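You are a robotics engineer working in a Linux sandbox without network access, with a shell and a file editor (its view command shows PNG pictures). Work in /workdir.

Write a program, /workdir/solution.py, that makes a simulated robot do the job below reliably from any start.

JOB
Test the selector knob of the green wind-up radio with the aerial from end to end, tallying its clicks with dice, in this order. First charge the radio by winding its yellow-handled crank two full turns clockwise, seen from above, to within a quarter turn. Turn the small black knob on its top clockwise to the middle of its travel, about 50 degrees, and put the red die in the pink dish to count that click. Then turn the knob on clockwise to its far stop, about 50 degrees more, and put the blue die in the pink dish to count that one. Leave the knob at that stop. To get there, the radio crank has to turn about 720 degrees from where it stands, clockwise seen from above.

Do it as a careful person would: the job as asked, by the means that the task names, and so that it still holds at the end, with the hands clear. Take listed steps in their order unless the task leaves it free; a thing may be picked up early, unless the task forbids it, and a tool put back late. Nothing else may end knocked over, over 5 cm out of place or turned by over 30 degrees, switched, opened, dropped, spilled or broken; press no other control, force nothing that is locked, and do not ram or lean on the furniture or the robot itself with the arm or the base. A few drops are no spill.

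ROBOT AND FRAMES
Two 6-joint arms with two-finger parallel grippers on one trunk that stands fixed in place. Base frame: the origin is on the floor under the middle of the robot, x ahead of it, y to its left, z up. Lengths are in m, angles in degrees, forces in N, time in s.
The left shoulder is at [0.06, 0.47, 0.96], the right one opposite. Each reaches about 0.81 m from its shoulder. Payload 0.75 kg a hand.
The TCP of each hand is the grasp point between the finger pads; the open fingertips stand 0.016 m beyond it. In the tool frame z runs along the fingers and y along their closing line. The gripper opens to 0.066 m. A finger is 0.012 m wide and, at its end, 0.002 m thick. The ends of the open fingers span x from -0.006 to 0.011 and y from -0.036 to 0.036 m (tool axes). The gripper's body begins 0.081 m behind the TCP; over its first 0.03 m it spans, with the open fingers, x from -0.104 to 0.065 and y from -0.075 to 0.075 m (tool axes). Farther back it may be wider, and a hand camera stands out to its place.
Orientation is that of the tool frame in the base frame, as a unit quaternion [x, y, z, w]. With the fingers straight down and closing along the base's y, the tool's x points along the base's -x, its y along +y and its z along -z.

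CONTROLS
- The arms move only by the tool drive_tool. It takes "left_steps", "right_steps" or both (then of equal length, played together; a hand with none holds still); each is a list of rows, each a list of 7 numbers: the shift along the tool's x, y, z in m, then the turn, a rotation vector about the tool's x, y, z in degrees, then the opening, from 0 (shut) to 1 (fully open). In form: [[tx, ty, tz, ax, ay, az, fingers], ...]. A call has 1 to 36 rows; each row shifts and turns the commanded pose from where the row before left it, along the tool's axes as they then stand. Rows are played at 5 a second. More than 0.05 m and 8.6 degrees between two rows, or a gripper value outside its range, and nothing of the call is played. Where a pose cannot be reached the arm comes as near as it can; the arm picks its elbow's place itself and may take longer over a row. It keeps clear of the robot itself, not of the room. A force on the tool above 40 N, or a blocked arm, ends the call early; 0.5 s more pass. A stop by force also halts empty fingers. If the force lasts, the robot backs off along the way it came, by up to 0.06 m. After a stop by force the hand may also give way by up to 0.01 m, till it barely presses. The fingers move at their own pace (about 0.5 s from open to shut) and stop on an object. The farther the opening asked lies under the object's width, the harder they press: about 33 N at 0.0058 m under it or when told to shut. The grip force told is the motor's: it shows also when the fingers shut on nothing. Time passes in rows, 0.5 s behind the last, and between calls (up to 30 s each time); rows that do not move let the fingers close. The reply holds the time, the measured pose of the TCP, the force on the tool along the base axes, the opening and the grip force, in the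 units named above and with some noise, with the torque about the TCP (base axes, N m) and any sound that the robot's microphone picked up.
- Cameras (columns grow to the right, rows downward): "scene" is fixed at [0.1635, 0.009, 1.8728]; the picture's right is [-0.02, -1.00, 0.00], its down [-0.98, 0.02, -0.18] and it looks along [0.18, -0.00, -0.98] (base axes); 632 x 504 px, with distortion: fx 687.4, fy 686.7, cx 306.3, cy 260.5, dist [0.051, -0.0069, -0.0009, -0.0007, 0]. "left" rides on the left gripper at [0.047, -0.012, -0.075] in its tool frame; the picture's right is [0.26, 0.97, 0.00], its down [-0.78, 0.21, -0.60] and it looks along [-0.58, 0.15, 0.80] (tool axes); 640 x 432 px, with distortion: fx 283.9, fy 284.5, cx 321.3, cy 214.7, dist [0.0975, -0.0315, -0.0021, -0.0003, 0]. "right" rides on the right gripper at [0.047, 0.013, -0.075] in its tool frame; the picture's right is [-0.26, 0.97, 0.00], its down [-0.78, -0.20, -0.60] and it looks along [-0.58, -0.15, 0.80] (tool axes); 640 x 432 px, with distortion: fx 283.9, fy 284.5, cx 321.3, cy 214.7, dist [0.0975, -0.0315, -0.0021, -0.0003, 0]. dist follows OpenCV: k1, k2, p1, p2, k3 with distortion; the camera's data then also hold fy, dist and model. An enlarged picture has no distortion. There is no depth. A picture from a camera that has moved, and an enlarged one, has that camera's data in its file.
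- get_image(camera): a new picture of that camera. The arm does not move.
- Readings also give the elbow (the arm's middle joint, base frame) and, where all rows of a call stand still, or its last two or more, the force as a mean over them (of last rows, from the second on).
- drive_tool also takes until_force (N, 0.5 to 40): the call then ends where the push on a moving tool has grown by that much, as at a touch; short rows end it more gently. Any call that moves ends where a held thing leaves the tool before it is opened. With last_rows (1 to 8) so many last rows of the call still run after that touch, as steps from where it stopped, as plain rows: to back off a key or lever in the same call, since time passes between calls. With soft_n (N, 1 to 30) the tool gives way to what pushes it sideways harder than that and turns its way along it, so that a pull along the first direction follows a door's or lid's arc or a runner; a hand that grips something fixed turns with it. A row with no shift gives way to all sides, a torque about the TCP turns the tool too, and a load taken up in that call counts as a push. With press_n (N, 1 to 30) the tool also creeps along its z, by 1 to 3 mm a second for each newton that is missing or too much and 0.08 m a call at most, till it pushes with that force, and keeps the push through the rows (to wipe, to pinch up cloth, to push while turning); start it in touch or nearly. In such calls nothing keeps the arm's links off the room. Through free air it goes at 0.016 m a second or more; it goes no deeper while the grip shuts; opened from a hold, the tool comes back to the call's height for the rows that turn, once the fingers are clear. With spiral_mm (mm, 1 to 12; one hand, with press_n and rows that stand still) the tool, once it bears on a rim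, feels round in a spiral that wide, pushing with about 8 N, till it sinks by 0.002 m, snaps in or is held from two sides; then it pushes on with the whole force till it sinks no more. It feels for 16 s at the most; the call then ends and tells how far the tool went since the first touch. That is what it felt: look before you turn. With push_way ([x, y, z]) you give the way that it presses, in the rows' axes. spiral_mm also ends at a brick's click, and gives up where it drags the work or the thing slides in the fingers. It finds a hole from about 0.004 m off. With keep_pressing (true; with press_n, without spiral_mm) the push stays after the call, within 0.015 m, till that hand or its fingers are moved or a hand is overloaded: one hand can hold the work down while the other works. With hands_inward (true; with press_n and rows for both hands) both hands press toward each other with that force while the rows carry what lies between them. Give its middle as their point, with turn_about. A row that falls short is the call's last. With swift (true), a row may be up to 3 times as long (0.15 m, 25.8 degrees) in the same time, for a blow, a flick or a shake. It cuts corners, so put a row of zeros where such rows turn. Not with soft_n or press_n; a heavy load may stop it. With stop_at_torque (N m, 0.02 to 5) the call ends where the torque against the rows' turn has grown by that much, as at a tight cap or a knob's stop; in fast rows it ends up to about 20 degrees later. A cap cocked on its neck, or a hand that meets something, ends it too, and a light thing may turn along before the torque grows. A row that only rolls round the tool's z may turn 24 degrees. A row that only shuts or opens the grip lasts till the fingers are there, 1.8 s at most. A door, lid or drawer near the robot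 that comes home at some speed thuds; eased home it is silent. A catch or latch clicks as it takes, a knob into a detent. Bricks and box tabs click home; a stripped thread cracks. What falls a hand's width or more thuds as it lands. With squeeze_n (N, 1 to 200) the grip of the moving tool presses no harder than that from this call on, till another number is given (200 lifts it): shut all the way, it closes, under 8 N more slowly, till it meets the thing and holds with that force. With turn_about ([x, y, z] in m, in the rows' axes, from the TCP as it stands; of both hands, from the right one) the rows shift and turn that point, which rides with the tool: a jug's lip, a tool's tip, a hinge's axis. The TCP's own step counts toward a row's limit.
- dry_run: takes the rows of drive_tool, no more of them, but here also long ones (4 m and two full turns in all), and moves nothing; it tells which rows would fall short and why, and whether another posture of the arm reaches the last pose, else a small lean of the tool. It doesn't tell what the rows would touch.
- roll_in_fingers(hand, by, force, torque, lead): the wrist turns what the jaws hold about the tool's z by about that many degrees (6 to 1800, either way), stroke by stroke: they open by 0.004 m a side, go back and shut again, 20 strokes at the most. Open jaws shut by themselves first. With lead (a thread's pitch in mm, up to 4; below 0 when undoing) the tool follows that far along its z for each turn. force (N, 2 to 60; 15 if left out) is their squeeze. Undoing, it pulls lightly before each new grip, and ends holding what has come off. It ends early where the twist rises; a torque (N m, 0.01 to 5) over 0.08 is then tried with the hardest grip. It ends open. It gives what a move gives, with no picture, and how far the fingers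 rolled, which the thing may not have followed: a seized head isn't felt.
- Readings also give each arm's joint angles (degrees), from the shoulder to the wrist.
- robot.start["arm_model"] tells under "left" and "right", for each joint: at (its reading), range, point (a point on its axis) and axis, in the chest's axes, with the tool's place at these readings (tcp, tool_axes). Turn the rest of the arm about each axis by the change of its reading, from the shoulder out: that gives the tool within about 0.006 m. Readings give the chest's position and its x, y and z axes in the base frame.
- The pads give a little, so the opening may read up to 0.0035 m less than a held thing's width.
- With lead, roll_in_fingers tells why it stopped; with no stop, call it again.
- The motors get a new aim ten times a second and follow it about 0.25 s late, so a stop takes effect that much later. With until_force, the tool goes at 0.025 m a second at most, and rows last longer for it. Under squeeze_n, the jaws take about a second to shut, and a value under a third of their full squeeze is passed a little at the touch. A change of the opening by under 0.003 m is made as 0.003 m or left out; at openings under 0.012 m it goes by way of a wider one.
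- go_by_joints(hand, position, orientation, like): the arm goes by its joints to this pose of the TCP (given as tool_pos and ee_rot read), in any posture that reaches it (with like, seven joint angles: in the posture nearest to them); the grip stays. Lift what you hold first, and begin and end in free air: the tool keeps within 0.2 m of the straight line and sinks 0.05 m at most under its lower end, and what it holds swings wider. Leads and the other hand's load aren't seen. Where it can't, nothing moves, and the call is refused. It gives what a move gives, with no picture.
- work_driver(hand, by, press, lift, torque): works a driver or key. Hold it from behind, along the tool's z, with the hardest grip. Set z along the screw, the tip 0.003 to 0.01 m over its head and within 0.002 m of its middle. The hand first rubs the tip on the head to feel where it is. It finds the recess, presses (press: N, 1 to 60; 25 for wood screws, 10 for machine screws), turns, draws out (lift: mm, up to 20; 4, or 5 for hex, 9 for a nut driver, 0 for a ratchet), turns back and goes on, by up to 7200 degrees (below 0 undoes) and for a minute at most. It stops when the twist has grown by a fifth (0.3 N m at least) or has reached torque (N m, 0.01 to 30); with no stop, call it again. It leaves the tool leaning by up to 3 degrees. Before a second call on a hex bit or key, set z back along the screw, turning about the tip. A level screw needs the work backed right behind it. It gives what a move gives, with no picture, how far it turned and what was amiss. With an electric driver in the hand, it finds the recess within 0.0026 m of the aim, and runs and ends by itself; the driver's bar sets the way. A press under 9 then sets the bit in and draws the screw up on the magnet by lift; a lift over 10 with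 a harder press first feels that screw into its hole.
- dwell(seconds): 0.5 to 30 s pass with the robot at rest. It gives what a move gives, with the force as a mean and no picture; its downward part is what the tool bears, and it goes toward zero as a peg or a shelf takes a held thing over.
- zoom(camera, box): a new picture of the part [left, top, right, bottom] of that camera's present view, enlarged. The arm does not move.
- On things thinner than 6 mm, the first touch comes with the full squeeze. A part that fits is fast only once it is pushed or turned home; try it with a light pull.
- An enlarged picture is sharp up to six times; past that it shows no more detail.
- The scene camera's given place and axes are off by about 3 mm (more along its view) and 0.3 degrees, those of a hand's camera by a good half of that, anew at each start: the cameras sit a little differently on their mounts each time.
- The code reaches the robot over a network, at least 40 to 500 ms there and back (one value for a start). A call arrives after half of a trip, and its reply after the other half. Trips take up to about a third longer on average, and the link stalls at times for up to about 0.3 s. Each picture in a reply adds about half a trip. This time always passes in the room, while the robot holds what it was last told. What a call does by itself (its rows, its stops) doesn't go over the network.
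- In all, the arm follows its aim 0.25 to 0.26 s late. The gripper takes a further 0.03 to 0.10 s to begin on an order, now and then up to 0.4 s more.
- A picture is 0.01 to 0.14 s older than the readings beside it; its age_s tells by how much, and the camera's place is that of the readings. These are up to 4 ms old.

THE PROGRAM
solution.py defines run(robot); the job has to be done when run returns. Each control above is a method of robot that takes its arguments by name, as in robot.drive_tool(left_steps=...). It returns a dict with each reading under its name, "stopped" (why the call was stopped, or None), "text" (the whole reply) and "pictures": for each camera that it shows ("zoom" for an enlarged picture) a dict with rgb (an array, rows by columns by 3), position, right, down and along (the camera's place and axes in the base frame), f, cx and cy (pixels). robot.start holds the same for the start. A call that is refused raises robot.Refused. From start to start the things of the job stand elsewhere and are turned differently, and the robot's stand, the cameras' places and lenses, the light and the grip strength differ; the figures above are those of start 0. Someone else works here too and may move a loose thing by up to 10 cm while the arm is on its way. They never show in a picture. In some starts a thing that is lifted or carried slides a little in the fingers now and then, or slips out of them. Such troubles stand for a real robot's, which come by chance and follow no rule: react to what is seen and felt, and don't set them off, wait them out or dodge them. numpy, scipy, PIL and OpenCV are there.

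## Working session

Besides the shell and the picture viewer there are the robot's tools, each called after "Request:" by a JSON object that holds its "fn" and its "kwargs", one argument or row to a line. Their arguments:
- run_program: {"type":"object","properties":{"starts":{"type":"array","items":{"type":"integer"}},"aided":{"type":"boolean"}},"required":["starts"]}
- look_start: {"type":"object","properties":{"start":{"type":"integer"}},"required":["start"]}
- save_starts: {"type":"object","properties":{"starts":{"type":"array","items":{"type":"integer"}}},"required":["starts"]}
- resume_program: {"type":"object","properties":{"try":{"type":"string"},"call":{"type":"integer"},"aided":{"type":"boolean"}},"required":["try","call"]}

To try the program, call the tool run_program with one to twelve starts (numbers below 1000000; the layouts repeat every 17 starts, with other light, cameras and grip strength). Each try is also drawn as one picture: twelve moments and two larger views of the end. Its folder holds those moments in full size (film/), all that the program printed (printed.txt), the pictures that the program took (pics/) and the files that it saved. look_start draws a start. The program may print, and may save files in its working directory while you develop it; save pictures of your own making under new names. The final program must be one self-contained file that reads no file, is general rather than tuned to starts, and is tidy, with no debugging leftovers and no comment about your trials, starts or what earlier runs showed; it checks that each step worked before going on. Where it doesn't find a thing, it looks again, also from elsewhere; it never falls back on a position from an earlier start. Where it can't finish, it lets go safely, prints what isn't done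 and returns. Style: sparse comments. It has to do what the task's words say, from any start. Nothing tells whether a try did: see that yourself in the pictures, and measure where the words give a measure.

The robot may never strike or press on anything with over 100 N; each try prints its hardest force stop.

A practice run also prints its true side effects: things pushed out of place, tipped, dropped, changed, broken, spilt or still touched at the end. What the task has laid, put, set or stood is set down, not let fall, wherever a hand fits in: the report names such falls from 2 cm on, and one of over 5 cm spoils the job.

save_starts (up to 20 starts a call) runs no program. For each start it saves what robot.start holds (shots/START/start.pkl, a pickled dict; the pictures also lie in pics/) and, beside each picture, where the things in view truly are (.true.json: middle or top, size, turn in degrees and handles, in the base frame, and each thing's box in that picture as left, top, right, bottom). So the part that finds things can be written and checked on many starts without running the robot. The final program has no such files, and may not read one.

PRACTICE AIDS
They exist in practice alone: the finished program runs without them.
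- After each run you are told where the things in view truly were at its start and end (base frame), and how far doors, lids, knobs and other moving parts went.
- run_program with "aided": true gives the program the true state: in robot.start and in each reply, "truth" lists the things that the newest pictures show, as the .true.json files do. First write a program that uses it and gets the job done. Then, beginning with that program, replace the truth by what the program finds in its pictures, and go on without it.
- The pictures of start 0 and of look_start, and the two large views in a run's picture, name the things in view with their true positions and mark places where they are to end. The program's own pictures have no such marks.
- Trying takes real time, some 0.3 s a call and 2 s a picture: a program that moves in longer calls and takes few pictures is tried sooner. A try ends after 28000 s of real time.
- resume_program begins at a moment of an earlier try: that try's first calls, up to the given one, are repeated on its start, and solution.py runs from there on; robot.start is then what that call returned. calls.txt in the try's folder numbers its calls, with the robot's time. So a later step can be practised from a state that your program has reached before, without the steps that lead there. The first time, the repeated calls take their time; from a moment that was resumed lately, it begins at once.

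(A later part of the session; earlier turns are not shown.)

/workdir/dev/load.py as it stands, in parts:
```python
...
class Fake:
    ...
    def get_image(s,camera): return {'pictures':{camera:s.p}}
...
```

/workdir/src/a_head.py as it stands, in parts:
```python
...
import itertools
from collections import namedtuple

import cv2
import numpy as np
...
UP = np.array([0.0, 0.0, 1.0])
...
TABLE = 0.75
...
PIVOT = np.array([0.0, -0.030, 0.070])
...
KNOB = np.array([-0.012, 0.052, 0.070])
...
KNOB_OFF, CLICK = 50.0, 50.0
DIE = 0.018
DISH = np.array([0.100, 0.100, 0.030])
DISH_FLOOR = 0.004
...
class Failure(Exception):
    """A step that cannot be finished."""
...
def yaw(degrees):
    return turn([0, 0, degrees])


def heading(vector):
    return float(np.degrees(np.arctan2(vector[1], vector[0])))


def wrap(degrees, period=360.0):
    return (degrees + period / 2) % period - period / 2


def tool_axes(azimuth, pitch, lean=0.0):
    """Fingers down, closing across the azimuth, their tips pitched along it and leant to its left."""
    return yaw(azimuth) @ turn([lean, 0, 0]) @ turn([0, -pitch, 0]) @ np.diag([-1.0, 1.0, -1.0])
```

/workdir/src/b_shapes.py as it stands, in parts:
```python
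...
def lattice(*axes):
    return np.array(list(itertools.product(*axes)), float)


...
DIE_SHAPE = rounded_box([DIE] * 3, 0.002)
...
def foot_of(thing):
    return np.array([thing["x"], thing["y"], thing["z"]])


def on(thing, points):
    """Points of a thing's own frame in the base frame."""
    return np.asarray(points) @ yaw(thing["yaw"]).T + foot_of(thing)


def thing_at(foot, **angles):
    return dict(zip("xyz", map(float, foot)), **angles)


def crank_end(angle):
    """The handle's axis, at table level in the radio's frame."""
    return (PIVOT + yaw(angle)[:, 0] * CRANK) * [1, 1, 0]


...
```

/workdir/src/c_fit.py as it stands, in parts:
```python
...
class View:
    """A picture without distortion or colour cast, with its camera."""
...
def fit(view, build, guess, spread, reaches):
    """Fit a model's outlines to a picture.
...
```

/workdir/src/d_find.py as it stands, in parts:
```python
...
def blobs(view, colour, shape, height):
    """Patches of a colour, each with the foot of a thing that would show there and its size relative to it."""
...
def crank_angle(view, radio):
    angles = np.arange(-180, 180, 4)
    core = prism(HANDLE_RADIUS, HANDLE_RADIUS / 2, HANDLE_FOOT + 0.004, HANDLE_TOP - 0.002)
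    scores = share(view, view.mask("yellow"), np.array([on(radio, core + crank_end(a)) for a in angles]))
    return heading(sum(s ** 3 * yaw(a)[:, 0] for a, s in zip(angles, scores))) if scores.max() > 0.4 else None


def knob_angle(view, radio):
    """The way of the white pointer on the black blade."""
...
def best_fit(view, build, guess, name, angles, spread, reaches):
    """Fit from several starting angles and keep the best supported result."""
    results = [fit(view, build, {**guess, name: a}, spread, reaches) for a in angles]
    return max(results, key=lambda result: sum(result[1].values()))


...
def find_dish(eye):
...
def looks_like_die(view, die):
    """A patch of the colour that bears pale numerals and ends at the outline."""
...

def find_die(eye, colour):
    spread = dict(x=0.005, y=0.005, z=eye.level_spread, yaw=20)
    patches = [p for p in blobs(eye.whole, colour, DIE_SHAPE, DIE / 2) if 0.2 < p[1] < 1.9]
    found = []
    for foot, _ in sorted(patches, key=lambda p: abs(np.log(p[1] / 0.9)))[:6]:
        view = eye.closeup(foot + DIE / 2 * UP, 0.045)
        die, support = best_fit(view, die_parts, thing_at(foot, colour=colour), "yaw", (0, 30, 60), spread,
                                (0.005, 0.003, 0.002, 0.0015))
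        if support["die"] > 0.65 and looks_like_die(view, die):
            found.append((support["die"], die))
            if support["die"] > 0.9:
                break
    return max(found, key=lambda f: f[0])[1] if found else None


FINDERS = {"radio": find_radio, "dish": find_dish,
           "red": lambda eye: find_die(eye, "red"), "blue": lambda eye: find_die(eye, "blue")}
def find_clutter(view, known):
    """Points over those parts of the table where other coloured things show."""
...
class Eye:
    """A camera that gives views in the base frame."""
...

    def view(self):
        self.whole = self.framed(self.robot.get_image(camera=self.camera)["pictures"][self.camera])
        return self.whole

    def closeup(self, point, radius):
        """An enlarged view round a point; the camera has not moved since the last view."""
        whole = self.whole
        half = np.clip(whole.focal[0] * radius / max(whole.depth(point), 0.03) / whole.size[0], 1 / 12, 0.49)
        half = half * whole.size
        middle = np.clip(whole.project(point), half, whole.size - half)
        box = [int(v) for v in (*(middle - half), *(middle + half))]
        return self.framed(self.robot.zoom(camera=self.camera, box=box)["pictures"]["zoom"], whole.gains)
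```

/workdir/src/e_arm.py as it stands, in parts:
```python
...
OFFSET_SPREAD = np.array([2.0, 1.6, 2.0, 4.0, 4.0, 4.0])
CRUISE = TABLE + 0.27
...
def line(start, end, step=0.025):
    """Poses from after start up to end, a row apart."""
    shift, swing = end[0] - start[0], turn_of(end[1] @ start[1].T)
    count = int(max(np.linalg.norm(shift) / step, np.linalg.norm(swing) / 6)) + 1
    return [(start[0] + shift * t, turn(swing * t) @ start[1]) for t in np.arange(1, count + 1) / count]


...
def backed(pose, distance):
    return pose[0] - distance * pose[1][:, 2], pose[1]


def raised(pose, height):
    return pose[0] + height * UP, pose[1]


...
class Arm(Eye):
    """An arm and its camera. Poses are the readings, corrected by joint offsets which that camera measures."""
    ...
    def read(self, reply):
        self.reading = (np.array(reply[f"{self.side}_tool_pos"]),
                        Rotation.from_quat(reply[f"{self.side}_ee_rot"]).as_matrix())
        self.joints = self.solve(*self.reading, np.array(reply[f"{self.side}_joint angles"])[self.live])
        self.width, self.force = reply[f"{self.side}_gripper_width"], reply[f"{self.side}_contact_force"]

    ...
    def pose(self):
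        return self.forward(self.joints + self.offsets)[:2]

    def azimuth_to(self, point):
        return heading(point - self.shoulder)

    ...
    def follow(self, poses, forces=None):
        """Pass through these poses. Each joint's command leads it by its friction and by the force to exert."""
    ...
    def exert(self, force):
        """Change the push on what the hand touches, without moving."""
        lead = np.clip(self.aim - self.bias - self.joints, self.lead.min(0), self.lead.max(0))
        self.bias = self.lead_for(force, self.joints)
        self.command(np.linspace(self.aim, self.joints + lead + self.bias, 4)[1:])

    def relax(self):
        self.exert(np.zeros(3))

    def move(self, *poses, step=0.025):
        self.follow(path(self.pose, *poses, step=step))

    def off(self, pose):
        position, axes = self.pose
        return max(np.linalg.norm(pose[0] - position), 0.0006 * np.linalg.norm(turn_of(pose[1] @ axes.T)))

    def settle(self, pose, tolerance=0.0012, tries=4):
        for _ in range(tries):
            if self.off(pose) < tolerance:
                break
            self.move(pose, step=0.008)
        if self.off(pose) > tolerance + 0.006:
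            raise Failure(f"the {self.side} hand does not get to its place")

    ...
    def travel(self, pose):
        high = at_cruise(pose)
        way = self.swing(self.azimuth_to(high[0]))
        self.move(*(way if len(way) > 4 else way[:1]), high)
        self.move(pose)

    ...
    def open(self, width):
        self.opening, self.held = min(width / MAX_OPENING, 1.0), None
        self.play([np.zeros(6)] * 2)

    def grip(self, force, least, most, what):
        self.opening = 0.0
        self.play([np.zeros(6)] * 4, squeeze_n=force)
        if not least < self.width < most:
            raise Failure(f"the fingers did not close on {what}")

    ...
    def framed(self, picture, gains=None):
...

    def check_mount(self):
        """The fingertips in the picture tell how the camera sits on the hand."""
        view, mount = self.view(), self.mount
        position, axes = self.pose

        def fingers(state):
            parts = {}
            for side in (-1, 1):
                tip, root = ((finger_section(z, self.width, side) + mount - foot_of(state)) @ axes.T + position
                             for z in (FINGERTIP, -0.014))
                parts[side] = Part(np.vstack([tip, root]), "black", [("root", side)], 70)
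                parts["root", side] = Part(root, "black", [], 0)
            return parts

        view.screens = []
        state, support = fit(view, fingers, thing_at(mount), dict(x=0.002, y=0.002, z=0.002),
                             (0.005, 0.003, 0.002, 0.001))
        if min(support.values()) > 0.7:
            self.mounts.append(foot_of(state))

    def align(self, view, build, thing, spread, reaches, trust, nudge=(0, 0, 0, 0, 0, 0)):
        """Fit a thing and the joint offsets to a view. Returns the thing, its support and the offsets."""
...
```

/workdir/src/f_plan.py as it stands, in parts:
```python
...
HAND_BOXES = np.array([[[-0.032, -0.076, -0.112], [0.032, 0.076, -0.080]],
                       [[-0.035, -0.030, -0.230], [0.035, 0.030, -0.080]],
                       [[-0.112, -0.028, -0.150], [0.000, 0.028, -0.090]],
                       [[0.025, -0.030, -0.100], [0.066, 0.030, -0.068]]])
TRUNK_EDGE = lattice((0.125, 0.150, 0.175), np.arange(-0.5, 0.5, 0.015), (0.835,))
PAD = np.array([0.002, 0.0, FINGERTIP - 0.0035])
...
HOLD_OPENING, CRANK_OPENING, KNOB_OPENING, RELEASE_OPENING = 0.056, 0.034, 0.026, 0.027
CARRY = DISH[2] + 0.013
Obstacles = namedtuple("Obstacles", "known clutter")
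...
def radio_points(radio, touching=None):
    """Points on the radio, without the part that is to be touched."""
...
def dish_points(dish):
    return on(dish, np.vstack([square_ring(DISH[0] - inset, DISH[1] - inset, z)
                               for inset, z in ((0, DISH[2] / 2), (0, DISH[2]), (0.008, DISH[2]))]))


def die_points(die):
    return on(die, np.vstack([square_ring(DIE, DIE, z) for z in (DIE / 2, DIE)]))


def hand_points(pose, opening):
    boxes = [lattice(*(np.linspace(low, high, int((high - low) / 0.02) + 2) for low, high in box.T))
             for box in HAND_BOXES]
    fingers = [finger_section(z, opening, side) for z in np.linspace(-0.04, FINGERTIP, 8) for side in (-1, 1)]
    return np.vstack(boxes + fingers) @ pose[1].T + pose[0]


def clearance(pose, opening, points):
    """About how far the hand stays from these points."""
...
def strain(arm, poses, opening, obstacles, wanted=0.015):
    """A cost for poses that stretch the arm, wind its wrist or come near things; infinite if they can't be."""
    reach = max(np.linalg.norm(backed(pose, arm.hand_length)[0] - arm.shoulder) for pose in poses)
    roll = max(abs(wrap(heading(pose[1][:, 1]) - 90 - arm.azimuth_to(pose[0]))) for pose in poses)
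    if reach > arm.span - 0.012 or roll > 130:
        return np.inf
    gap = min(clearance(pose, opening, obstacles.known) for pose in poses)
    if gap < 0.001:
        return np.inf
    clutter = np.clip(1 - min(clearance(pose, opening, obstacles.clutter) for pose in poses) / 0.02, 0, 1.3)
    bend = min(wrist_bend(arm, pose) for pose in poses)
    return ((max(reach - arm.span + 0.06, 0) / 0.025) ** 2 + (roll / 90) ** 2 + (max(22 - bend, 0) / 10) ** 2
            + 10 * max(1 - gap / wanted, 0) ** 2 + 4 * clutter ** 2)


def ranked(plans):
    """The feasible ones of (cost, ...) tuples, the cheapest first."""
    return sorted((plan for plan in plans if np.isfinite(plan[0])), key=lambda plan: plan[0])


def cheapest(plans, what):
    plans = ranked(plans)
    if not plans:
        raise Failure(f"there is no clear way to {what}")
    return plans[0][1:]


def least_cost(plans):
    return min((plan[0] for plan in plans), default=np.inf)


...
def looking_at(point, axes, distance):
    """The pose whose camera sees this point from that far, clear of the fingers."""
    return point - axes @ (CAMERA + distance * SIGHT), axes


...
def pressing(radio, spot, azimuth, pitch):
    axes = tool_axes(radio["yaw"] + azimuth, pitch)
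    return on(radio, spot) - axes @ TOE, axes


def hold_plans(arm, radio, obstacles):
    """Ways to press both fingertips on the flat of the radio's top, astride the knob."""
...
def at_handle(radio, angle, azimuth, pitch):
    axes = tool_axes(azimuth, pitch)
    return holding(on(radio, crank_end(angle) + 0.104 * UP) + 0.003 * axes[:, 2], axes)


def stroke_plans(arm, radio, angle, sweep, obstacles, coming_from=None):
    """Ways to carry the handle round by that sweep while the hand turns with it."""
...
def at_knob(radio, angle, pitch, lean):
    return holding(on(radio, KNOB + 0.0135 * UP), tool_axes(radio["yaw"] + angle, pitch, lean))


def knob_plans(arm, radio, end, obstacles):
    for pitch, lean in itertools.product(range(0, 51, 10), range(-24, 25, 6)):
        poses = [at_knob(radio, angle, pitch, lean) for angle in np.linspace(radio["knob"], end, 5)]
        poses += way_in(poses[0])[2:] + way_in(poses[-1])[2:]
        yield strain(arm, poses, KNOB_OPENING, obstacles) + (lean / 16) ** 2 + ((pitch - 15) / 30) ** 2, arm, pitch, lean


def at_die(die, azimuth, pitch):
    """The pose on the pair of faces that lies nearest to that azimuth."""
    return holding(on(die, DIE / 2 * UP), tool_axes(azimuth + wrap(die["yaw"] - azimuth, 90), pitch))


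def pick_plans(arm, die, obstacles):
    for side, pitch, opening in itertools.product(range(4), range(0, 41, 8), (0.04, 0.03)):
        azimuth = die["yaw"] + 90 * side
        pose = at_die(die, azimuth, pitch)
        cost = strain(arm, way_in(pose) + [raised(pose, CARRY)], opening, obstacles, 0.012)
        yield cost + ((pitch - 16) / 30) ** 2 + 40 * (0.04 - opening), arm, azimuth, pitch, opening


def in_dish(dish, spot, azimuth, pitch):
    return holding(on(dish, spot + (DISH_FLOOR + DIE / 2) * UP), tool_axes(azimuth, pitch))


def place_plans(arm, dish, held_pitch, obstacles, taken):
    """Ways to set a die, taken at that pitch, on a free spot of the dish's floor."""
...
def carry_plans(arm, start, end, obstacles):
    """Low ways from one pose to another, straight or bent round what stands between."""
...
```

```bash
cd /workdir && python3 - <<'E'
s=open('src/e_arm.py').read()
s=s.replace('''    def check_mount(self):
        """The fingertips in the picture tell how the camera sits on the hand."""
        view, mount = self.view(), self.mount
''','''    def view(self):
        picture = self.picture()
        if len(self.mounts) < 5 and self.opening > 0.35:
            self.check_mount(self.framed(picture))
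        self.whole = self.framed(picture)
        return self.whole

    def check_mount(self, view):
        """The fingertips in the picture tell how the camera sits on the hand."""
        mount = self.mount
''')
open('src/e_arm.py','w').write(s)
s=open('src/d_find.py').read()
s=s.replace('''    def view(self):
        self.whole = self.framed(self.robot.get_image(camera=self.camera)["pictures"][self.camera])
''','''    def picture(self):
        return self.robot.get_image(camera=self.camera)["pictures"][self.camera]

    def view(self):
        self.whole = self.framed(self.picture())
''')
s=s.replace('''FINDERS =''','''def die_patches(view, colour):
    """Feet of the patches that are about a die's size, the best match first."""
    patches = [p for p in blobs(view, colour, DIE_SHAPE, DIE / 2) if 0.2 < p[1] < 1.9]
    return [foot for foot, size in sorted(patches, key=lambda p: abs(np.log(p[1] / 0.85)))]


def fit_die(eye, foot, colour):
    """The die at about this place and its support, which is 0 if none is there."""
    view = eye.closeup(foot + DIE / 2 * UP, 0.04)
    die, support = best_fit(view, die_parts, thing_at(foot, colour=colour), "yaw", (0, 30, 60),
                            dict(x=0.005, y=0.005, z=eye.level_spread, yaw=20), (0.005, 0.003, 0.002, 0.0015))
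    return die, support["die"] * (support["die"] > 0.6 and looks_like_die(view, die))


def find_die(eye, colour):
    best, most = None, 0
    for foot in die_patches(eye.whole, colour)[:7]:
        die, support = fit_die(eye, foot, colour)
        if support > most:
            best, most = die, support
        if most > 0.85:
            break
    return best


FINDERS =''')
a=s.index('def find_die(eye, colour):'); b=s.index('def die_patches')
s=s[:a]+s[b:]
open('src/d_find.py','w').write(s)
s=open('src/f_plan.py').read()
s=s.replace('''TRUNK_EDGE =''','''HAND_CORNERS = np.vstack([lattice(*box.T) for box in HAND_BOXES])
TRUNK_EDGE =''')
s=s.replace('''    gap = min(clearance(pose, opening, obstacles.known) for pose in poses)
''','''    gap = min((HAND_CORNERS @ axes[2]).min() + position[2] - TABLE - 0.008 for position, axes in poses)
    gap = min(gap, *(clearance(pose, opening, obstacles.known) for pose in poses))
''')
open('src/f_plan.py','w').write(s)
s=open('src/a_head.py').read()
s=s.replace('from collections import namedtuple\n','from collections import namedtuple\nfrom contextlib import suppress\n')
open('src/a_head.py','w').write(s)
E
cat > src/g_job.py <<'E'

# ---------------------------------------------------------------- the job

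WINDING, STROKE = 720.0, 60.0
HOLD_FORCE, CRANK_PUSH, CRANK_WEIGHT = 21.0, 4.0, 8.0
SEARCH_POINTS = [(0.45, 0.10), (0.30, 0.15), (0.57, 0.12), (0.33, -0.08), (0.50, -0.10), (0.38, 0.28), (0.36, -0.22)]


def apart(a, b):
    return np.linalg.norm((a - b)[:2])


def lies_in(dish, foot):
    return np.abs((foot - foot_of(dish)) @ yaw(dish["yaw"]))[:2].max() < DISH[0] / 2 - 0.003


class Job:
    def __init__(self, robot):
        self.robot = robot
        self.scene = Eye(robot, "scene")
        self.left, self.right = self.arms = [Arm(robot, side) for side in ("left", "right")]
        self.things, self.clutter = {}, np.zeros((0, 3))
        self.crank, self.wound = None, 0.0
        # For each die in the dish, where it lies from the dish's middle.
        self.counted = {}

    @property
    def radio(self):
        return self.things["radio"]

    @property
    def dish(self):
        return self.things["dish"]

    # Finding

    def park(self, but=None):
        for arm in self.arms:
            if arm is not but:
                arm.park()

    def survey(self, *needed):
        self.park()
        view = self.scene.view()
        self.things = {name: find(self.scene) for name, find in FINDERS.items() if name not in self.counted}
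        note("survey", self.things)
        for name in needed:
            self.things[name] = self.things[name] or self.search(name)
        self.clutter = find_clutter(view, [self.points(name) for name, thing in self.things.items() if thing])

    def search(self, name):
        self.scene.view()
        thing = FINDERS[name](self.scene)
        for x, y in SEARCH_POINTS:
            if thing:
                break
            arm, point = self.left if y > 0 else self.right, np.array([x, y, TABLE + 0.01])
            self.park(but=arm)
            arm.travel(looking_at(point, tool_axes(arm.azimuth_to(point), 18), 0.36))
            arm.view()
            thing = FINDERS[name](arm)
            note("search", name, thing)
        self.park()
        if not thing:
            raise Failure(f"the {name} die is not in sight" if name in ("red", "blue") else f"the {name} is not in sight")
        return thing

    def points(self, name, touching=None):
        thing = self.things[name]
        return radio_points(thing, touching) if name == "radio" else (
            dish_points(thing) if name == "dish" else die_points(thing))

    def dice_in_dish(self):
        return [thing_at(foot_of(self.dish) + place, yaw=0.0) for place in self.counted.values()] if self.dish else []

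    def obstacles(self, touching=None, also=()):
        points = [self.points(name, touching) for name, thing in self.things.items() if thing and name != touching]
        points += [die_points(die) for die in self.dice_in_dish()]
        return Obstacles(np.vstack([TRUNK_EDGE, *points, *also]), self.clutter)

    def accept_radio(self, arm, radio, offsets, seen):
        if not seen or np.abs(offsets / OFFSET_SPREAD).max() > 3.5:
            raise Failure("the radio is not seen where it was")
        self.things["radio"], arm.offsets, arm.calibrated = radio, offsets, True

    def look_at_radio(self, arm, azimuth):
        """A view of the whole radio, which also calibrates the arm."""
        arm.travel(looking_at(on(self.radio, 0.06 * UP), tool_axes(azimuth, 33), 0.28))
        view = arm.view()
        spread = dict(x=0.003, y=0.003, z=0.002, yaw=1.5, crank=4, knob=4)
        fits = [arm.align(view, radio_parts, self.radio, spread, (0.02, 0.012, 0.007, 0.004, 0.002),
                          3 if arm.calibrated else 1, (waist, 0, 0, 0, wrist, 0))
                for waist, wrist in itertools.product(*(((0,), (0,)) if arm.calibrated else ((0, -2, 2), (0, -4, 4))))]
        radio, support, offsets = max(fits, key=lambda f: 2 * f[1]["body"] + f[1]["handle"] + f[1]["blade"])
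        note("look", arm.side, support, offsets, radio)
        self.accept_radio(arm, radio, offsets, support["body"] > 0.5 and max(support["handle"], support["disc"]) > 0.5)

    def sight_radio(self, arm, part):
        """A near view, which sets the hand right against that part."""
        view, radio = arm.view(), self.radio
        spread = dict(x=0.003, y=0.003, z=0.001, yaw=2, **(dict(crank=10) if part == "handle" else dict(knob=2)))
        for _ in range(2):
            radio, support, offsets = arm.align(view, radio_parts, radio, spread, (0.012, 0.007, 0.004, 0.002), 4)
            if support[part] > 0.55:
                break
            radio = dict(self.radio, crank=crank_angle(view, self.radio) or self.radio["crank"])
        note("sight", arm.side, support, offsets, radio)
        self.accept_radio(arm, radio, offsets, support[part] > 0.55)

    def approach(self, arm, goal, part, tolerance=0.0012):
        """Go in along the fingers to goal(), a pose on the radio, looking on the way."""
        arm.move(backed(goal(), 0.1), backed(goal(), 0.03))
        self.sight_radio(arm, part)
        arm.settle(backed(goal(), 0.02), 0.004, 2)
        arm.settle(goal(), tolerance, 2)

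    # Winding

    def still_to_wind(self):
        if self.crank is not None:
            self.wound += wrap(self.crank - self.radio["crank"])
        self.crank = self.radio["crank"]
        return WINDING - self.wound

    def plan_hold(self):
        plans = []
        for cost, *hold in ranked(hold_plans(self.left, self.radio, self.obstacles("top")))[:24:2]:
            obstacles = self.obstacles("handle", [hand_points(pressing(self.radio, *hold), HOLD_OPENING)])
            strokes = [least_cost(stroke_plans(self.right, self.radio, a, STROKE, obstacles)) for a in (150, 90)]
            plans.append((cost + max(strokes), *hold))
        return cheapest(plans, "hold the radio")

    def hold_radio(self):
        arm, (spot, azimuth, pitch) = self.left, self.plan_hold()
        note("hold", spot * 1000, azimuth, pitch)

        def above(height=0.01):
            return raised(pressing(self.radio, spot, azimuth, pitch), height)

        arm.open(HOLD_OPENING)
        self.look_at_radio(arm, self.radio["yaw"] + azimuth)
        self.approach(arm, above, "blade", 0.002)
        self.sight_radio(arm, "blade")
        arm.settle(above(0.002), 0.002, 3)
        for share in (0.35, 0.7, 1.0):
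            arm.exert(-share * HOLD_FORCE * UP)
            note("press", (arm.pose[0] - above(0)[0]) * 1000, arm.force)
            if arm.off(above(0)) > 0.014:
                raise Failure("the fingers slid on the radio's top")
        if arm.force[2] < 0.7 * HOLD_FORCE:
            raise Failure("the radio is not held down")

    def stroke(self, sweep, azimuth, pitch):
        """Grip the handle hard and turn the hand with it, bearing down a little so that the radio stays."""
        arm, radio = self.right, self.radio
        arm.settle(at_handle(radio, radio["crank"], azimuth, pitch), 0.002, 3)
        arm.grip(40, 0.011, 0.019, "the crank's handle")
        turns = np.append([0, 0], np.linspace(0, sweep, int(sweep / 6) + 2))
        poses = [at_handle(radio, radio["crank"] - a, azimuth - a, pitch) for a in turns]
        forces = [min(i / 3, 1) * (CRANK_PUSH * yaw(radio["yaw"] + radio["crank"] - a - 90)[:, 0] - CRANK_WEIGHT * UP)
                  for i, a in enumerate(turns, 1)]
        arm.follow(poses, forces)
        note("stroke", sweep, azimuth, pitch, (arm.pose[0] - poses[-1][0]) * 1000, arm.width * 1000, arm.force)
        arm.relax()
        handle = on(radio, crank_end(radio["crank"] - sweep)) + arm.pose[0] - poses[-1][0]
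        self.things["radio"] = dict(radio, crank=heading(handle - on(radio, PIVOT)) - radio["yaw"])
        arm.open(CRANK_OPENING)

    def wind(self):
        self.survey("radio")
        if self.still_to_wind() < 20:
            return
        self.hold_radio()
        arm, held_at = self.right, self.radio

        def plan(coming_from):
            sweep = min(STROKE, self.still_to_wind() + 5)
            obstacles = self.obstacles("handle", [hand_points(self.left.pose, HOLD_OPENING)])
            plans = stroke_plans(arm, self.radio, self.radio["crank"], sweep, obstacles, coming_from)
            return sweep, *cheapest(plans, "the crank")

        def start():
            return at_handle(self.radio, self.radio["crank"], azimuth, pitch)

        sweep, azimuth, pitch = plan(None)
        arm.open(CRANK_OPENING + 0.006)
        self.look_at_radio(arm, azimuth)
        self.approach(arm, start, "handle", 0.003)
        for _ in range(30):
            self.sight_radio(arm, "handle")
            if self.still_to_wind() < 10:
                break
            if apart(foot_of(self.radio), foot_of(held_at)) > 0.025 or abs(self.radio["yaw"] - held_at["yaw"]) > 14:
                raise Failure("the radio slid from under the hand that holds it")
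            self.stroke(min(sweep, self.still_to_wind() + 5), azimuth, pitch)
            if self.still_to_wind() > 0:
                sweep, azimuth, pitch = plan(arm.pose)
                arm.move(start())
        else:
            raise Failure("the crank does not follow the hand")
        note("wound", self.wound)
        self.let_go()

    # The knob

    def read_knob(self, arm):
        self.look_at_radio(arm, arm.azimuth_to(foot_of(self.radio)))
        view = arm.closeup(on(self.radio, KNOB + 0.01 * UP), 0.03)
        radio, _ = fit(view, radio_parts, self.radio, dict(x=0.002, y=0.002, z=0.001), (0.003, 0.002))
        radio, support = fit(view, radio_parts, dict(radio, knob=knob_angle(view, radio)),
                             dict(x=0.001, y=0.001, z=0.001, knob=8), (0.002, 0.0015, 0.001))
        note("knob", support, radio["knob"])
        if support["blade"] < 0.55:
            raise Failure("the knob cannot be made out")
        self.things["radio"] = radio
        return radio["knob"]

    def twist_knob(self, arm, end):
        _, pitch, lean = cheapest(knob_plans(arm, self.radio, end, self.obstacles("knob")), "the knob")

        def at(angle=None):
            return at_knob(self.radio, self.radio["knob"] if angle is None else angle, pitch, lean)

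        self.approach(arm, at, "blade")
        self.sight_radio(arm, "blade")
        arm.settle(at())
        arm.grip(15, 0.005, 0.016, "the knob")
        note("twist", arm.side, pitch, lean, arm.width * 1000)
        angles = np.linspace(self.radio["knob"], end, int(abs(self.radio["knob"] - end) / 3) + 3)[1:]
        for part in np.array_split(angles, 2):
            arm.follow([at(a) for a in part], [-2 * UP] * len(part))
            note("   ", (arm.pose[0] - at(part[-1])[0]) * 1000, arm.width * 1000)
        arm.relax()
        arm.open(KNOB_OPENING)
        self.things["radio"] = dict(self.radio, knob=max(end, KNOB_OFF - 2 * CLICK))
        arm.move(backed(arm.pose, 0.04), step=0.01)

    def turn_knob(self, clicks):
        """To the middle with one click; with two, until it has been pressed against its stop."""
        self.survey("radio")
        target, to_stop = KNOB_OFF - clicks * CLICK, clicks == 2
        obstacles = self.obstacles("knob")
        arm = cheapest((p for a in self.arms for p in knob_plans(a, self.radio, target - 5, obstacles)), "the knob")[0]
        arm.open(KNOB_OPENING)
        for twists in range(4):
            miss = self.read_knob(arm) - target
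            if abs(miss) < 6 and (twists or not to_stop):
                return
            self.twist_knob(arm, target - (8 if to_stop else 2 * np.sign(miss)))
        raise Failure("the knob does not follow the hand")

    # The dice

    def plan_pick(self, colour):
        obstacles, plans = self.obstacles(colour), []
        for arm in self.arms:
            picks = ranked(pick_plans(arm, self.things[colour], obstacles))
            places = {pitch: least_cost(place_plans(arm, self.dish, pitch, obstacles, self.dice_in_dish()))
                      for pitch in {pick[3] for pick in picks}}
            plans += [(pick[0] + places[pick[3]], *pick[1:]) for pick in picks]
        return cheapest(plans, f"take the {colour} die to the dish")

    def sight_die(self, arm, colour, within):
        expected = foot_of(self.things[colour])
        feet = sorted(die_patches(arm.view(), colour), key=lambda foot: apart(foot, expected))
        for foot in [foot for foot in feet if apart(foot, expected) < within][:1] + [expected]:
            die, support = fit_die(arm, foot, colour)
            note("die", (foot_of(die) - expected) * 1000, wrap(die["yaw"] - self.things[colour]["yaw"], 90), support)
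            if support:
                self.things[colour] = die
                return
        raise Failure(f"the {colour} die is not seen where it was")

    def pick(self, arm, colour, azimuth, pitch, opening):
        def grasp():
            return at_die(self.things[colour], azimuth, pitch)

        arm.open(opening)
        arm.travel(backed(grasp(), 0.085))
        self.sight_die(arm, colour, 0.025)
        arm.move(backed(grasp(), 0.05), backed(grasp(), 0.025))
        self.sight_die(arm, colour, 0.015)
        arm.settle(backed(grasp(), 0.02), 0.003, 2)
        arm.settle(grasp(), 0.0015)
        arm.grip(20, 0.013, 0.021, f"the {colour} die")
        note("grip", (arm.pose[0] - grasp()[0]) * 1000, arm.width * 1000)
        position, axes = arm.pose
        arm.held = (on(self.things[colour], 1.15 * DIE_SHAPE) - position) @ axes

    def carry(self, arm, *poses):
        arm.move(*poses, step=0.015)
        if arm.width < 0.012:
            raise Failure("the die slipped out")

    def sight_dish(self, arm):
        """Set the dish's place right from above it. Tells whether it was where expected."""
        dish, support = fit(arm.view(), dish_parts, self.dish, dict(x=0.006, y=0.006, z=0.003, yaw=4),
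                            (0.014, 0.008, 0.004, 0.002))
        note("dish", (foot_of(dish) - foot_of(self.dish)) * 1000, dish["yaw"] - self.dish["yaw"], support)
        if support["dish"] < 0.5:
            self.scene.view()
            self.things["dish"] = find_dish(self.scene) or self.dish
            return False
        self.things["dish"] = dish
        return True

    def deliver(self, arm, colour, held_pitch):
        self.carry(arm, raised(arm.pose, CARRY))
        for _ in range(3):
            obstacles = self.obstacles(colour)
            spot, azimuth, pitch = cheapest(place_plans(arm, self.dish, held_pitch, obstacles, self.dice_in_dish()),
                                            "the dish")
            over = raised(in_dish(self.dish, spot, azimuth, pitch), CARRY)
            self.carry(arm, *cheapest(carry_plans(arm, arm.pose, over, obstacles), "the dish"), over)
            if self.sight_dish(arm):
                break
        else:
            raise Failure("the dish is not seen where it was")
        down = in_dish(self.dish, spot, azimuth, pitch)
        note("place", spot * 1000, azimuth, pitch, arm.width * 1000)
        self.carry(arm, raised(down, CARRY - 0.005), raised(down, 0.01))
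        arm.follow(line(arm.pose, raised(down, -0.002), 0.004), itertools.repeat(-1.5 * UP))
        note("down", (arm.pose[0] - down[0]) * 1000, arm.width * 1000)
        arm.relax()
        arm.open(RELEASE_OPENING)
        arm.move(raised(down, CARRY), backed(raised(down, CARRY), 0.07), step=0.012)

    def check_dish(self, arm):
        """Note which dice lie in the dish."""
        view, self.counted = arm.view(), {}
        for colour in ("red", "blue"):
            feet = [foot for foot in die_patches(view, colour) if lies_in(self.dish, foot)]
            if feet:
                self.counted[colour] = (feet[0] - foot_of(self.dish)) * [1, 1, 0] + DISH_FLOOR * UP
        note("counted", {c: p * 1000 for c, p in self.counted.items()})

    def count(self, colour):
        if colour in self.counted:
            return
        self.survey("radio", "dish", colour)
        die = foot_of(self.things[colour])
        if lies_in(self.dish, die):
            self.counted[colour] = (die - foot_of(self.dish)) * [1, 1, 0] + DISH_FLOOR * UP
            return
        arm, azimuth, pitch, opening = self.plan_pick(colour)
        note("pick", arm.side, wrap(azimuth), pitch, opening)
        self.pick(arm, colour, azimuth, pitch, opening)
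        taken_at = arm.pose
        try:
            self.deliver(arm, colour, pitch)
        except Failure:
            if arm.held is not None and arm.width > 0.012:
                arm.move(raised(arm.pose, max(taken_at[0][2] + CARRY - arm.pose[0][2], 0)),
                         raised(taken_at, CARRY), taken_at, step=0.015)
            raise
        self.check_dish(arm)
        if colour not in self.counted:
            raise Failure(f"the {colour} die is not seen in the dish")

    # Ending a step

    def let_go(self):
        for arm in reversed(self.arms):
            if arm.pose[0][2] < CRUISE - 0.1:
                arm.relax()
                if arm.opening == 0:
                    arm.open(arm.width + 0.012)
                arm.move(raised(arm.pose, 0.03), step=0.012)
            arm.park()

    def attempt(self, step, *arguments, tries=5):
        """Each step looks at how things stand and does what is left, so it can be begun again."""
        for left in reversed(range(tries)):
            try:
                return step(*arguments)
            except (Failure, self.robot.Refused) as failure:
                note("FAILURE", str(failure))
                for arm in self.arms:
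                    arm.aim_known = False
                for _ in range(3):
                    with suppress(Failure, self.robot.Refused):
                        self.let_go()
                        break
                if not left:
                    raise Failure(failure) from failure


def run(robot):
    job = Job(robot)
    steps = [("wind the crank two turns", job.wind),
             ("turn the knob to the middle", job.turn_knob, 1),
             ("put the red die in the dish", job.count, "red"),
             ("turn the knob to its far stop", job.turn_knob, 2),
             ("put the blue die in the dish", job.count, "blue"),
             ("see that the red die is still in the dish", job.count, "red"),
             ("take the hands clear", job.park)]
    for number, (_, step, *arguments) in enumerate(steps):
        try:
            job.attempt(step, *arguments)
        except Failure as failure:
            print(f"Stopped, as {failure}. Not done: " + "; ".join(name for name, *_ in steps[number:]) + ".")
            return
    print("Done.")
E
cat > dev/wrap.py <<'E'


def _fmt(v):
    if isinstance(v, dict):
        if 'yaw' in v and 'x' in v: return '(' + ' '.join(f'{v[k]*1000:.0f}' for k in 'xyz') + ' ' + ' '.join(f'{k[0]}{v[k]:.1f}' for k in ('yaw', 'crank', 'knob') if k in v) + ')'
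        return '{' + ' '.join(f'{str(k)[:2]}:{_fmt(x)}' for k, x in v.items()) + '}'
    if isinstance(v, (np.ndarray, list, tuple)): return '[' + ' '.join(f'{x:.1f}' if isinstance(x, float) else _fmt(x) for x in v) + ']'
    if isinstance(v, float): return f'{v:.2f}' if abs(v) < 1.01 else f'{v:.1f}'
    return str(v)
_notes = []
def note(*a): _notes.append(f'#{len(_log)-1} ' + ' '.join(_fmt(x) for x in a))
_log = [None]
class _Rec:
    def __init__(s, robot): s.r = robot; s.start = robot.start; s.Refused = robot.Refused; _log[0] = ('start', {}, robot.start)
    def __getattr__(s, n):
        def f(**k):
            r = getattr(s.r, n)(**k); _log.append((n, k, r))
            T = {t['name']: t for t in r.get('truth', [])} if n == 'drive_tool' else {}
            if 'radio crank' in T and 'wind-up radio mode dial' in T:
                c, d = T['radio crank'], T['wind-up radio mode dial']; v = np.array(d['pivot']) - c['pivot']
                now = np.array([c['pivot'][0]*1000, c['pivot'][1]*1000, heading(v) - 98.33, c['now'], d['now']])
                if np.abs(now - _last.get('r', 0)).max() > 1.5: _last['r'] = now; note('TRUE', now)
            extra = [l for l in r['text'].split('\n') if any(w in l.lower() for w in ('sound', 'heard', 'click', 'thud', 'micro'))]
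            if extra: note('SOUND', extra)
            return r
        return f
_last = {}
_run = run
def run(robot):
    import pickle
    try: _run(_Rec(robot))
    except Exception as e:
        import traceback; note('CRASH', traceback.format_exc()); print('CRASH', repr(e)[:200])
    finally:
        pickle.dump(_log, open('log.pkl', 'wb')); open('notes.txt', 'w').write('\n'.join(_notes) + '\n')
E
cat > dev/tplan.py <<'E'
exec(open('dev/load.py').read())
note=lambda *a:0
class R: pass
def mk(st):
    d=pickle.load(open(f'shots/{st}/start.pkl','rb')); T=json.load(open(f'shots/{st}/pics/000_scene.true.json'))['things']
    g=lambda n:[t for t in T if t['name']==n]
    r=R(); r.start=d; J=Job(r); f=lambda t,**k:thing_at([*t['centre'][:2],.75],yaw=t['yaw'],**k)
    J.things=dict(radio=thing_at(np.array(g('radio crank')[0]['pivot'])-PIVOT,yaw=0,crank=-90,knob=50),dish=f(g('sweet dish')[0]),red=f(g('number die')[0],colour='red'),blue=f(g('number die')[-1],colour='blue'))
    J.clutter=find_clutter(View(d['pictures']['scene']),[J.points(n) for n in J.things]); return J
def one(st):
    J=mk(st); t0=time.time(); out=f'{st:2d} {foot_of(J.radio)[:2]}'
    h=J.plan_hold(); ob=J.obstacles('handle',[hand_points(pressing(J.radio,*h),HOLD_OPENING)])
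    out+=f' hold {h[0][:2]*1000} {h[1]:.0f}/{h[2]} worst {max(least_cost(stroke_plans(J.right,J.radio,a,60,ob)) for a in range(0,360,30)):.1f}'
    for k,e in ((50,-2),(0,-58)):
        J.radio['knob']=k; c,a,p,l=ranked(p for a in J.arms for p in knob_plans(a,J.radio,e,J.obstacles('knob')))[0]; out+=f' k {c:.1f} {a.side[0]} {p}/{l}'
    for col in ('red','blue'):
        a,az,p,op=J.plan_pick(col); ob=J.obstacles(col); pc=[x[0] for x in pick_plans(a,J.things[col],ob) if x[2:]==(az,p,op)][0]
        c,spot,az2,p2=ranked(place_plans(a,J.dish,p,ob,J.dice_in_dish()))[0]
        cc=least_cost(carry_plans(a,raised(at_die(J.things[col],az,p),CARRY),raised(in_dish(J.dish,spot,az2,p2),CARRY),ob))
        out+=f' | {a.side[0]} {pc:.1f} {wrap(az):.0f}/{p}/{op*1000:.0f} > {c:.1f} {az2:.0f}/{p2} c{cc:.1f}'
        J.counted[col]=on(J.dish,spot)-foot_of(J.dish)+DISH_FLOOR*UP; del J.things[col]
    return out+f' {time.time()-t0:.0f}s'
if __name__=='__main__':
    import multiprocessing as mp
    for o in mp.Pool(4).map(one,range(17)): print(o)
E
nproc; OMP_NUM_THREADS=1 python3 dev/tplan.py
```

```text
2
 0 [ 0.55 -0.1 ] hold [-10.  44.] -63/57 worst 2.7 k 0.8 r 30/6 k 4.5 r 10/24 | l 0.1 -74/16/40 > 0.7 -14/16 c0.5 | l 0.3 -44/0/40 > 2.1 -14/0 c0.4 8s
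 1 [ 0.5  -0.05] hold [-10.  52.] -62/57 worst 1.7 k 1.2 r 30/6 k 1.2 l 30/-6 | l 0.4 -100/16/40 > 1.0 -11/16 c0.6 | l 0.4 2/0/40 > 2.3 -11/0 c0.2 9s
 2 [ 0.55 -0.1 ] hold [-10.  44.] -63/57 worst 2.7 k 0.8 r 30/6 k 4.5 r 10/24 | l 0.2 -17/24/40 > 2.2 -55/24 c2.2 | l 0.7 2/0/40 > 7.7 -55/10 c2.7 9s
 3 [ 0.5  -0.05] hold [-10.  52.] -62/57 worst 1.7 k 1.2 r 30/6 k 1.2 l 30/-6 | l 0.1 -49/8/40 > 1.3 5/8 c0.3 | l 0.4 -19/0/40 > 1.2 5/0 c0.2 10s
 4 [ 0.5 -0.1] hold [-10.  58.] -75/57 worst 1.3 k 0.6 r 30/0 k 2.7 l 40/-12 | l 0.5 -39/16/40 > 0.7 -60/16 c0.6 | l 0.3 -72/0/40 > 1.5 -60/0 c0.1 10s
 5 [ 0.55 -0.1 ] hold [-10.  44.] -63/57 worst 2.7 k 0.8 r 30/6 k 4.5 r 10/24 | l 0.3 -31/24/40 > 0.7 -22/24 c0.7 | l 3.8 -79/16/40 > 6.3 -22/16 c2.5 9s
 6 [ 0.55 -0.1 ] hold [-10.  44.] -63/57 worst 2.7 k 0.8 r 30/6 k 4.5 r 10/24 | l 0.5 -1/24/40 > 2.7 -55/24 c2.3 | l 0.2 -87/16/40 > 9.6 -75/16 c1.4 8s
 7 [ 0.5 -0.1] hold [-10.  58.] -75/57 worst 1.3 k 0.6 r 30/0 k 2.6 l 40/-12 | l 0.0 -47/16/40 > 0.7 -27/16 c0.6 | l 0.3 -85/0/40 > 1.2 -27/0 c0.1 10s
 8 [ 0.5 -0.1] hold [-10.  58.] -75/57 worst 1.3 k 0.6 r 30/0 k 2.7 l 40/-12 | l 0.4 -86/24/40 > 0.7 -17/24 c1.1 | l 0.3 -4/8/40 > 2.3 -17/8 c0.3 11s
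 9 [ 0.5  -0.15] hold [-10.  44.] -68/57 worst 2.0 k 0.6 r 30/0 k 3.1 r 20/18 | l 0.0 -46/16/40 > 0.7 -72/16 c0.6 | r 0.4 -2/24/40 > 2.2 96/24 c1.2 13s
10 [ 0.5 -0.1] hold [-10.  58.] -75/57 worst 1.3 k 0.6 r 30/0 k 2.6 l 40/-12 | l 0.1 -13/16/40 > 1.1 -84/16 c0.6 | l 0.2 -70/8/40 > 2.1 -84/8 c0.4 11s
11 [ 0.5  -0.15] hold [-10.  44.] -68/57 worst 2.0 k 0.6 r 30/0 k 3.1 r 20/18 | l 0.2 -14/16/40 > 0.7 -25/16 c0.5 | l 0.3 -66/0/40 > 1.1 -25/0 c0.1 13s
12 [ 0.5 -0.1] hold [-10.  58.] -75/57 worst 1.3 k 0.6 r 30/0 k 2.6 l 40/-12 | l 0.0 -40/16/40 > 1.2 -20/16 c0.6 | l 0.3 -91/8/40 > 4.2 -0/8 c0.5 11s
13 [ 0.5 -0.1] hold [-10.  58.] -75/57 worst 1.3 k 0.6 r 30/0 k 2.7 l 40/-12 | l 0.1 -39/24/40 > 1.3 -43/24 c0.7 | l 3.1 -42/8/40 > 4.0 -43/8 c1.8 13s
14 [ 0.5  -0.15] hold [-10.  44.] -68/57 worst 2.0 k 0.6 r 30/0 k 3.1 r 20/18 | l 0.3 -29/24/40 > 1.6 -42/24 c1.3 | l 0.1 -53/8/40 > 5.9 -42/8 c2.1 10s
15 [ 0.5 -0.1] hold [-10.  58.] -75/57 worst 1.3 k 0.6 r 30/0 k 2.7 l 40/-12 | l 0.2 -75/24/40 > 1.2 1/24 c1.0 | l 0.1 -46/8/40 > 3.2 1/8 c0.3 11s
16 [ 0.5 -0.1] hold [-10.  58.] -75/57 worst 1.3 k 0.6 r 30/0 k 2.6 l 40/-12 | l 0.9 -82/0/40 > 1.4 -1/0 c0.7 | l 0.2 -83/8/40 > 1.4 -1/8 c0.7 6s
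```

```bash
cd /workdir && ls -la . src dev && cat dev/build.sh && cat dev/wrap.py && wc -l src/*.py
```

```text
.:
total 76
drwxr-xr-x  8 agent agent  4096 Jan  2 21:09 .
drwxr-xr-x 22 root  root   4096 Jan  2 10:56 ..
drwxr-xr-x  2 agent agent  4096 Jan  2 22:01 dev
drwxr-xr-x  2 agent agent  4096 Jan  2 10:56 pics
drwxr-xr-x 17 agent agent  4096 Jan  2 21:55 runs
drwxr-xr-x 19 agent agent  4096 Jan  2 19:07 shots
-rw-r--r--  1 agent agent 44586 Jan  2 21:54 solution.py
drwxr-xr-x  2 agent agent  4096 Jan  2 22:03 src
drwxr-xr-x  3 agent agent  4096 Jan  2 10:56 start0

dev:
total 8764
drwxr-xr-x 2 agent agent    4096 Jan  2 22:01 .
drwxr-xr-x 8 agent agent    4096 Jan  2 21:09 ..
-rw-r--r-- 1 agent agent      82 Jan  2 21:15 build.sh
-rw-r--r-- 1 agent agent    3764 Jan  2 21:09 dims.py
-rw-r--r-- 1 agent agent    2959 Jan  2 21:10 dims2.py
-rw-r--r-- 1 agent agent    1753 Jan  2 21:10 dims3.py
-rw-r--r-- 1 agent agent    2053 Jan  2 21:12 dims4.py
-rw-r--r-- 1 agent agent    1588 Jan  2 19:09 e1.py
-rw-r--r-- 1 agent agent    1206 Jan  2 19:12 e2.py
-rw-r--r-- 1 agent agent    3248 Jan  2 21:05 e3.py
-rw-r--r-- 1 agent agent    1611 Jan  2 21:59 err.py
-rw-r--r-- 1 agent agent    1340 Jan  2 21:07 fr.py
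-rw-r--r-- 1 agent agent    1278 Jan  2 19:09 lib.py
-rw-r--r-- 1 agent agent    1324 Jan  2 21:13 load.py
-rw-r--r-- 1 agent agent 2776653 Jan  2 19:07 m0.png
-rw-r--r-- 1 agent agent 2716300 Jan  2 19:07 m1.png
-rw-r--r-- 1 agent agent 2259519 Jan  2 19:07 m2.png
-rw-r--r-- 1 agent agent     880 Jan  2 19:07 mont.py
-rw-r--r-- 1 agent agent     401 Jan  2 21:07 ps.py
-rw-r--r-- 1 agent agent     805 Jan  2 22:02 q.py
-rw-r--r-- 1 agent agent 1107499 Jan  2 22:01 s.png
-rw-r--r-- 1 agent agent     597 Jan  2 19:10 sheet.py
-rw-r--r-- 1 agent agent    1765 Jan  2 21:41 stiff.py
-rw-r--r-- 1 agent agent    1956 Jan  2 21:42 stiff2.py
-rw-r--r-- 1 agent agent    1398 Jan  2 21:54 stiff3.py
-rw-r--r-- 1 agent agent    1382 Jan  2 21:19 t1.py
-rw-r--r-- 1 agent agent    2821 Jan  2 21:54 t2.py
-rw-r--r-- 1 agent agent     888 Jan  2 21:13 tfind.py
-rw-r--r-- 1 agent agent    1874 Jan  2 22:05 tplan.py
-rw-r--r-- 1 agent agent    1913 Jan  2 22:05 wrap.py

src:
total 80
drwxr-xr-x 2 agent agent  4096 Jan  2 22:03 .
drwxr-xr-x 8 agent agent  4096 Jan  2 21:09 ..
-rw-r--r-- 1 agent agent  1687 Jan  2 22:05 a_head.py
-rw-r--r-- 1 agent agent  2904 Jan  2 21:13 b_shapes.py
-rw-r--r-- 1 agent agent  7682 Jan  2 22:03 c_fit.py
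-rw-r--r-- 1 agent agent  8219 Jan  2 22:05 d_find.py
-rw-r--r-- 1 agent agent 11926 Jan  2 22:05 e_arm.py
-rw-r--r-- 1 agent agent 10299 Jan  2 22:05 f_plan.py
-rw-r--r-- 1 agent agent 18562 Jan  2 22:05 g_job.py
cd /workdir; cat src/*.py dev/wrap.py > solution.py; python3 -c "import solution"


def _fmt(v):
        if 'yaw' in v and 'x' in v: return '(' + ' '.join(f'{v[k]*1000:.0f}' for k in 'xyz') + ' ' + ' '.join(f'{k[0]}{v[k]:.1f}' for k in ('yaw', 'crank', 'knob') if k in v) + ')'
        return '{' + ' '.join(f'{str(k)[:2]}:{_fmt(x)}' for k, x in v.items()) + '}'
    if isinstance(v, (np.ndarray, list, tuple)): return '[' + ' '.join(f'{x:.1f}' if isinstance(x, float) else _fmt(x) for x in v) + ']'
    if isinstance(v, float): return f'{v:.2f}' if abs(v) < 1.01 else f'{v:.1f}'
    return str(v)
_notes = []
def note(*a): _notes.append(f'#{len(_log)-1} ' + ' '.join(_fmt(x) for x in a))
_log = [None]
class _Rec:
    def __init__(s, robot): s.r = robot; s.start = robot.start; s.Refused = robot.Refused; _log[0] = ('start', {}, robot.start)
    def __getattr__(s, n):
        def f(**k):
            r = getattr(s.r, n)(**k); _log.append((n, k, r))
            T = {t['name']: t for t in r.get('truth', [])} if n == 'drive_tool' else {}
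            if 'radio crank' in T and 'wind-up radio mode dial' in T:
                c, d = T['radio crank'], T['wind-up radio mode dial']; v = np.array(d['pivot']) - c['pivot']
                now = np.array([c['pivot'][0]*1000, c['pivot'][1]*1000, heading(v) - 98.33, c['now'], d['now']])
                if np.abs(now - _last.get('r', 0)).max() > 1.5: _last['r'] = now; note('TRUE', now)
            extra = [l for l in r['text'].split('\n') if any(w in l.lower() for w in ('sound', 'heard', 'click', 'thud', 'micro'))]
            if extra: note('SOUND', extra)
            return r
        return f
_last = {}
_run = run
def run(robot):
    import pickle
    try: _run(_Rec(robot))
    except Exception as e:
        import traceback; note('CRASH', traceback.format_exc()); print('CRASH', repr(e)[:200])
    finally:
        pickle.dump(_log, open('log.pkl', 'wb')); open('notes.txt', 'w').write('\n'.join(_notes) + '\n')
   58 src/a_head.py
   77 src/b_shapes.py
  158 src/c_fit.py
  179 src/d_find.py
  263 src/e_arm.py
  207 src/f_plan.py
  403 src/g_job.py
 1345 total
```

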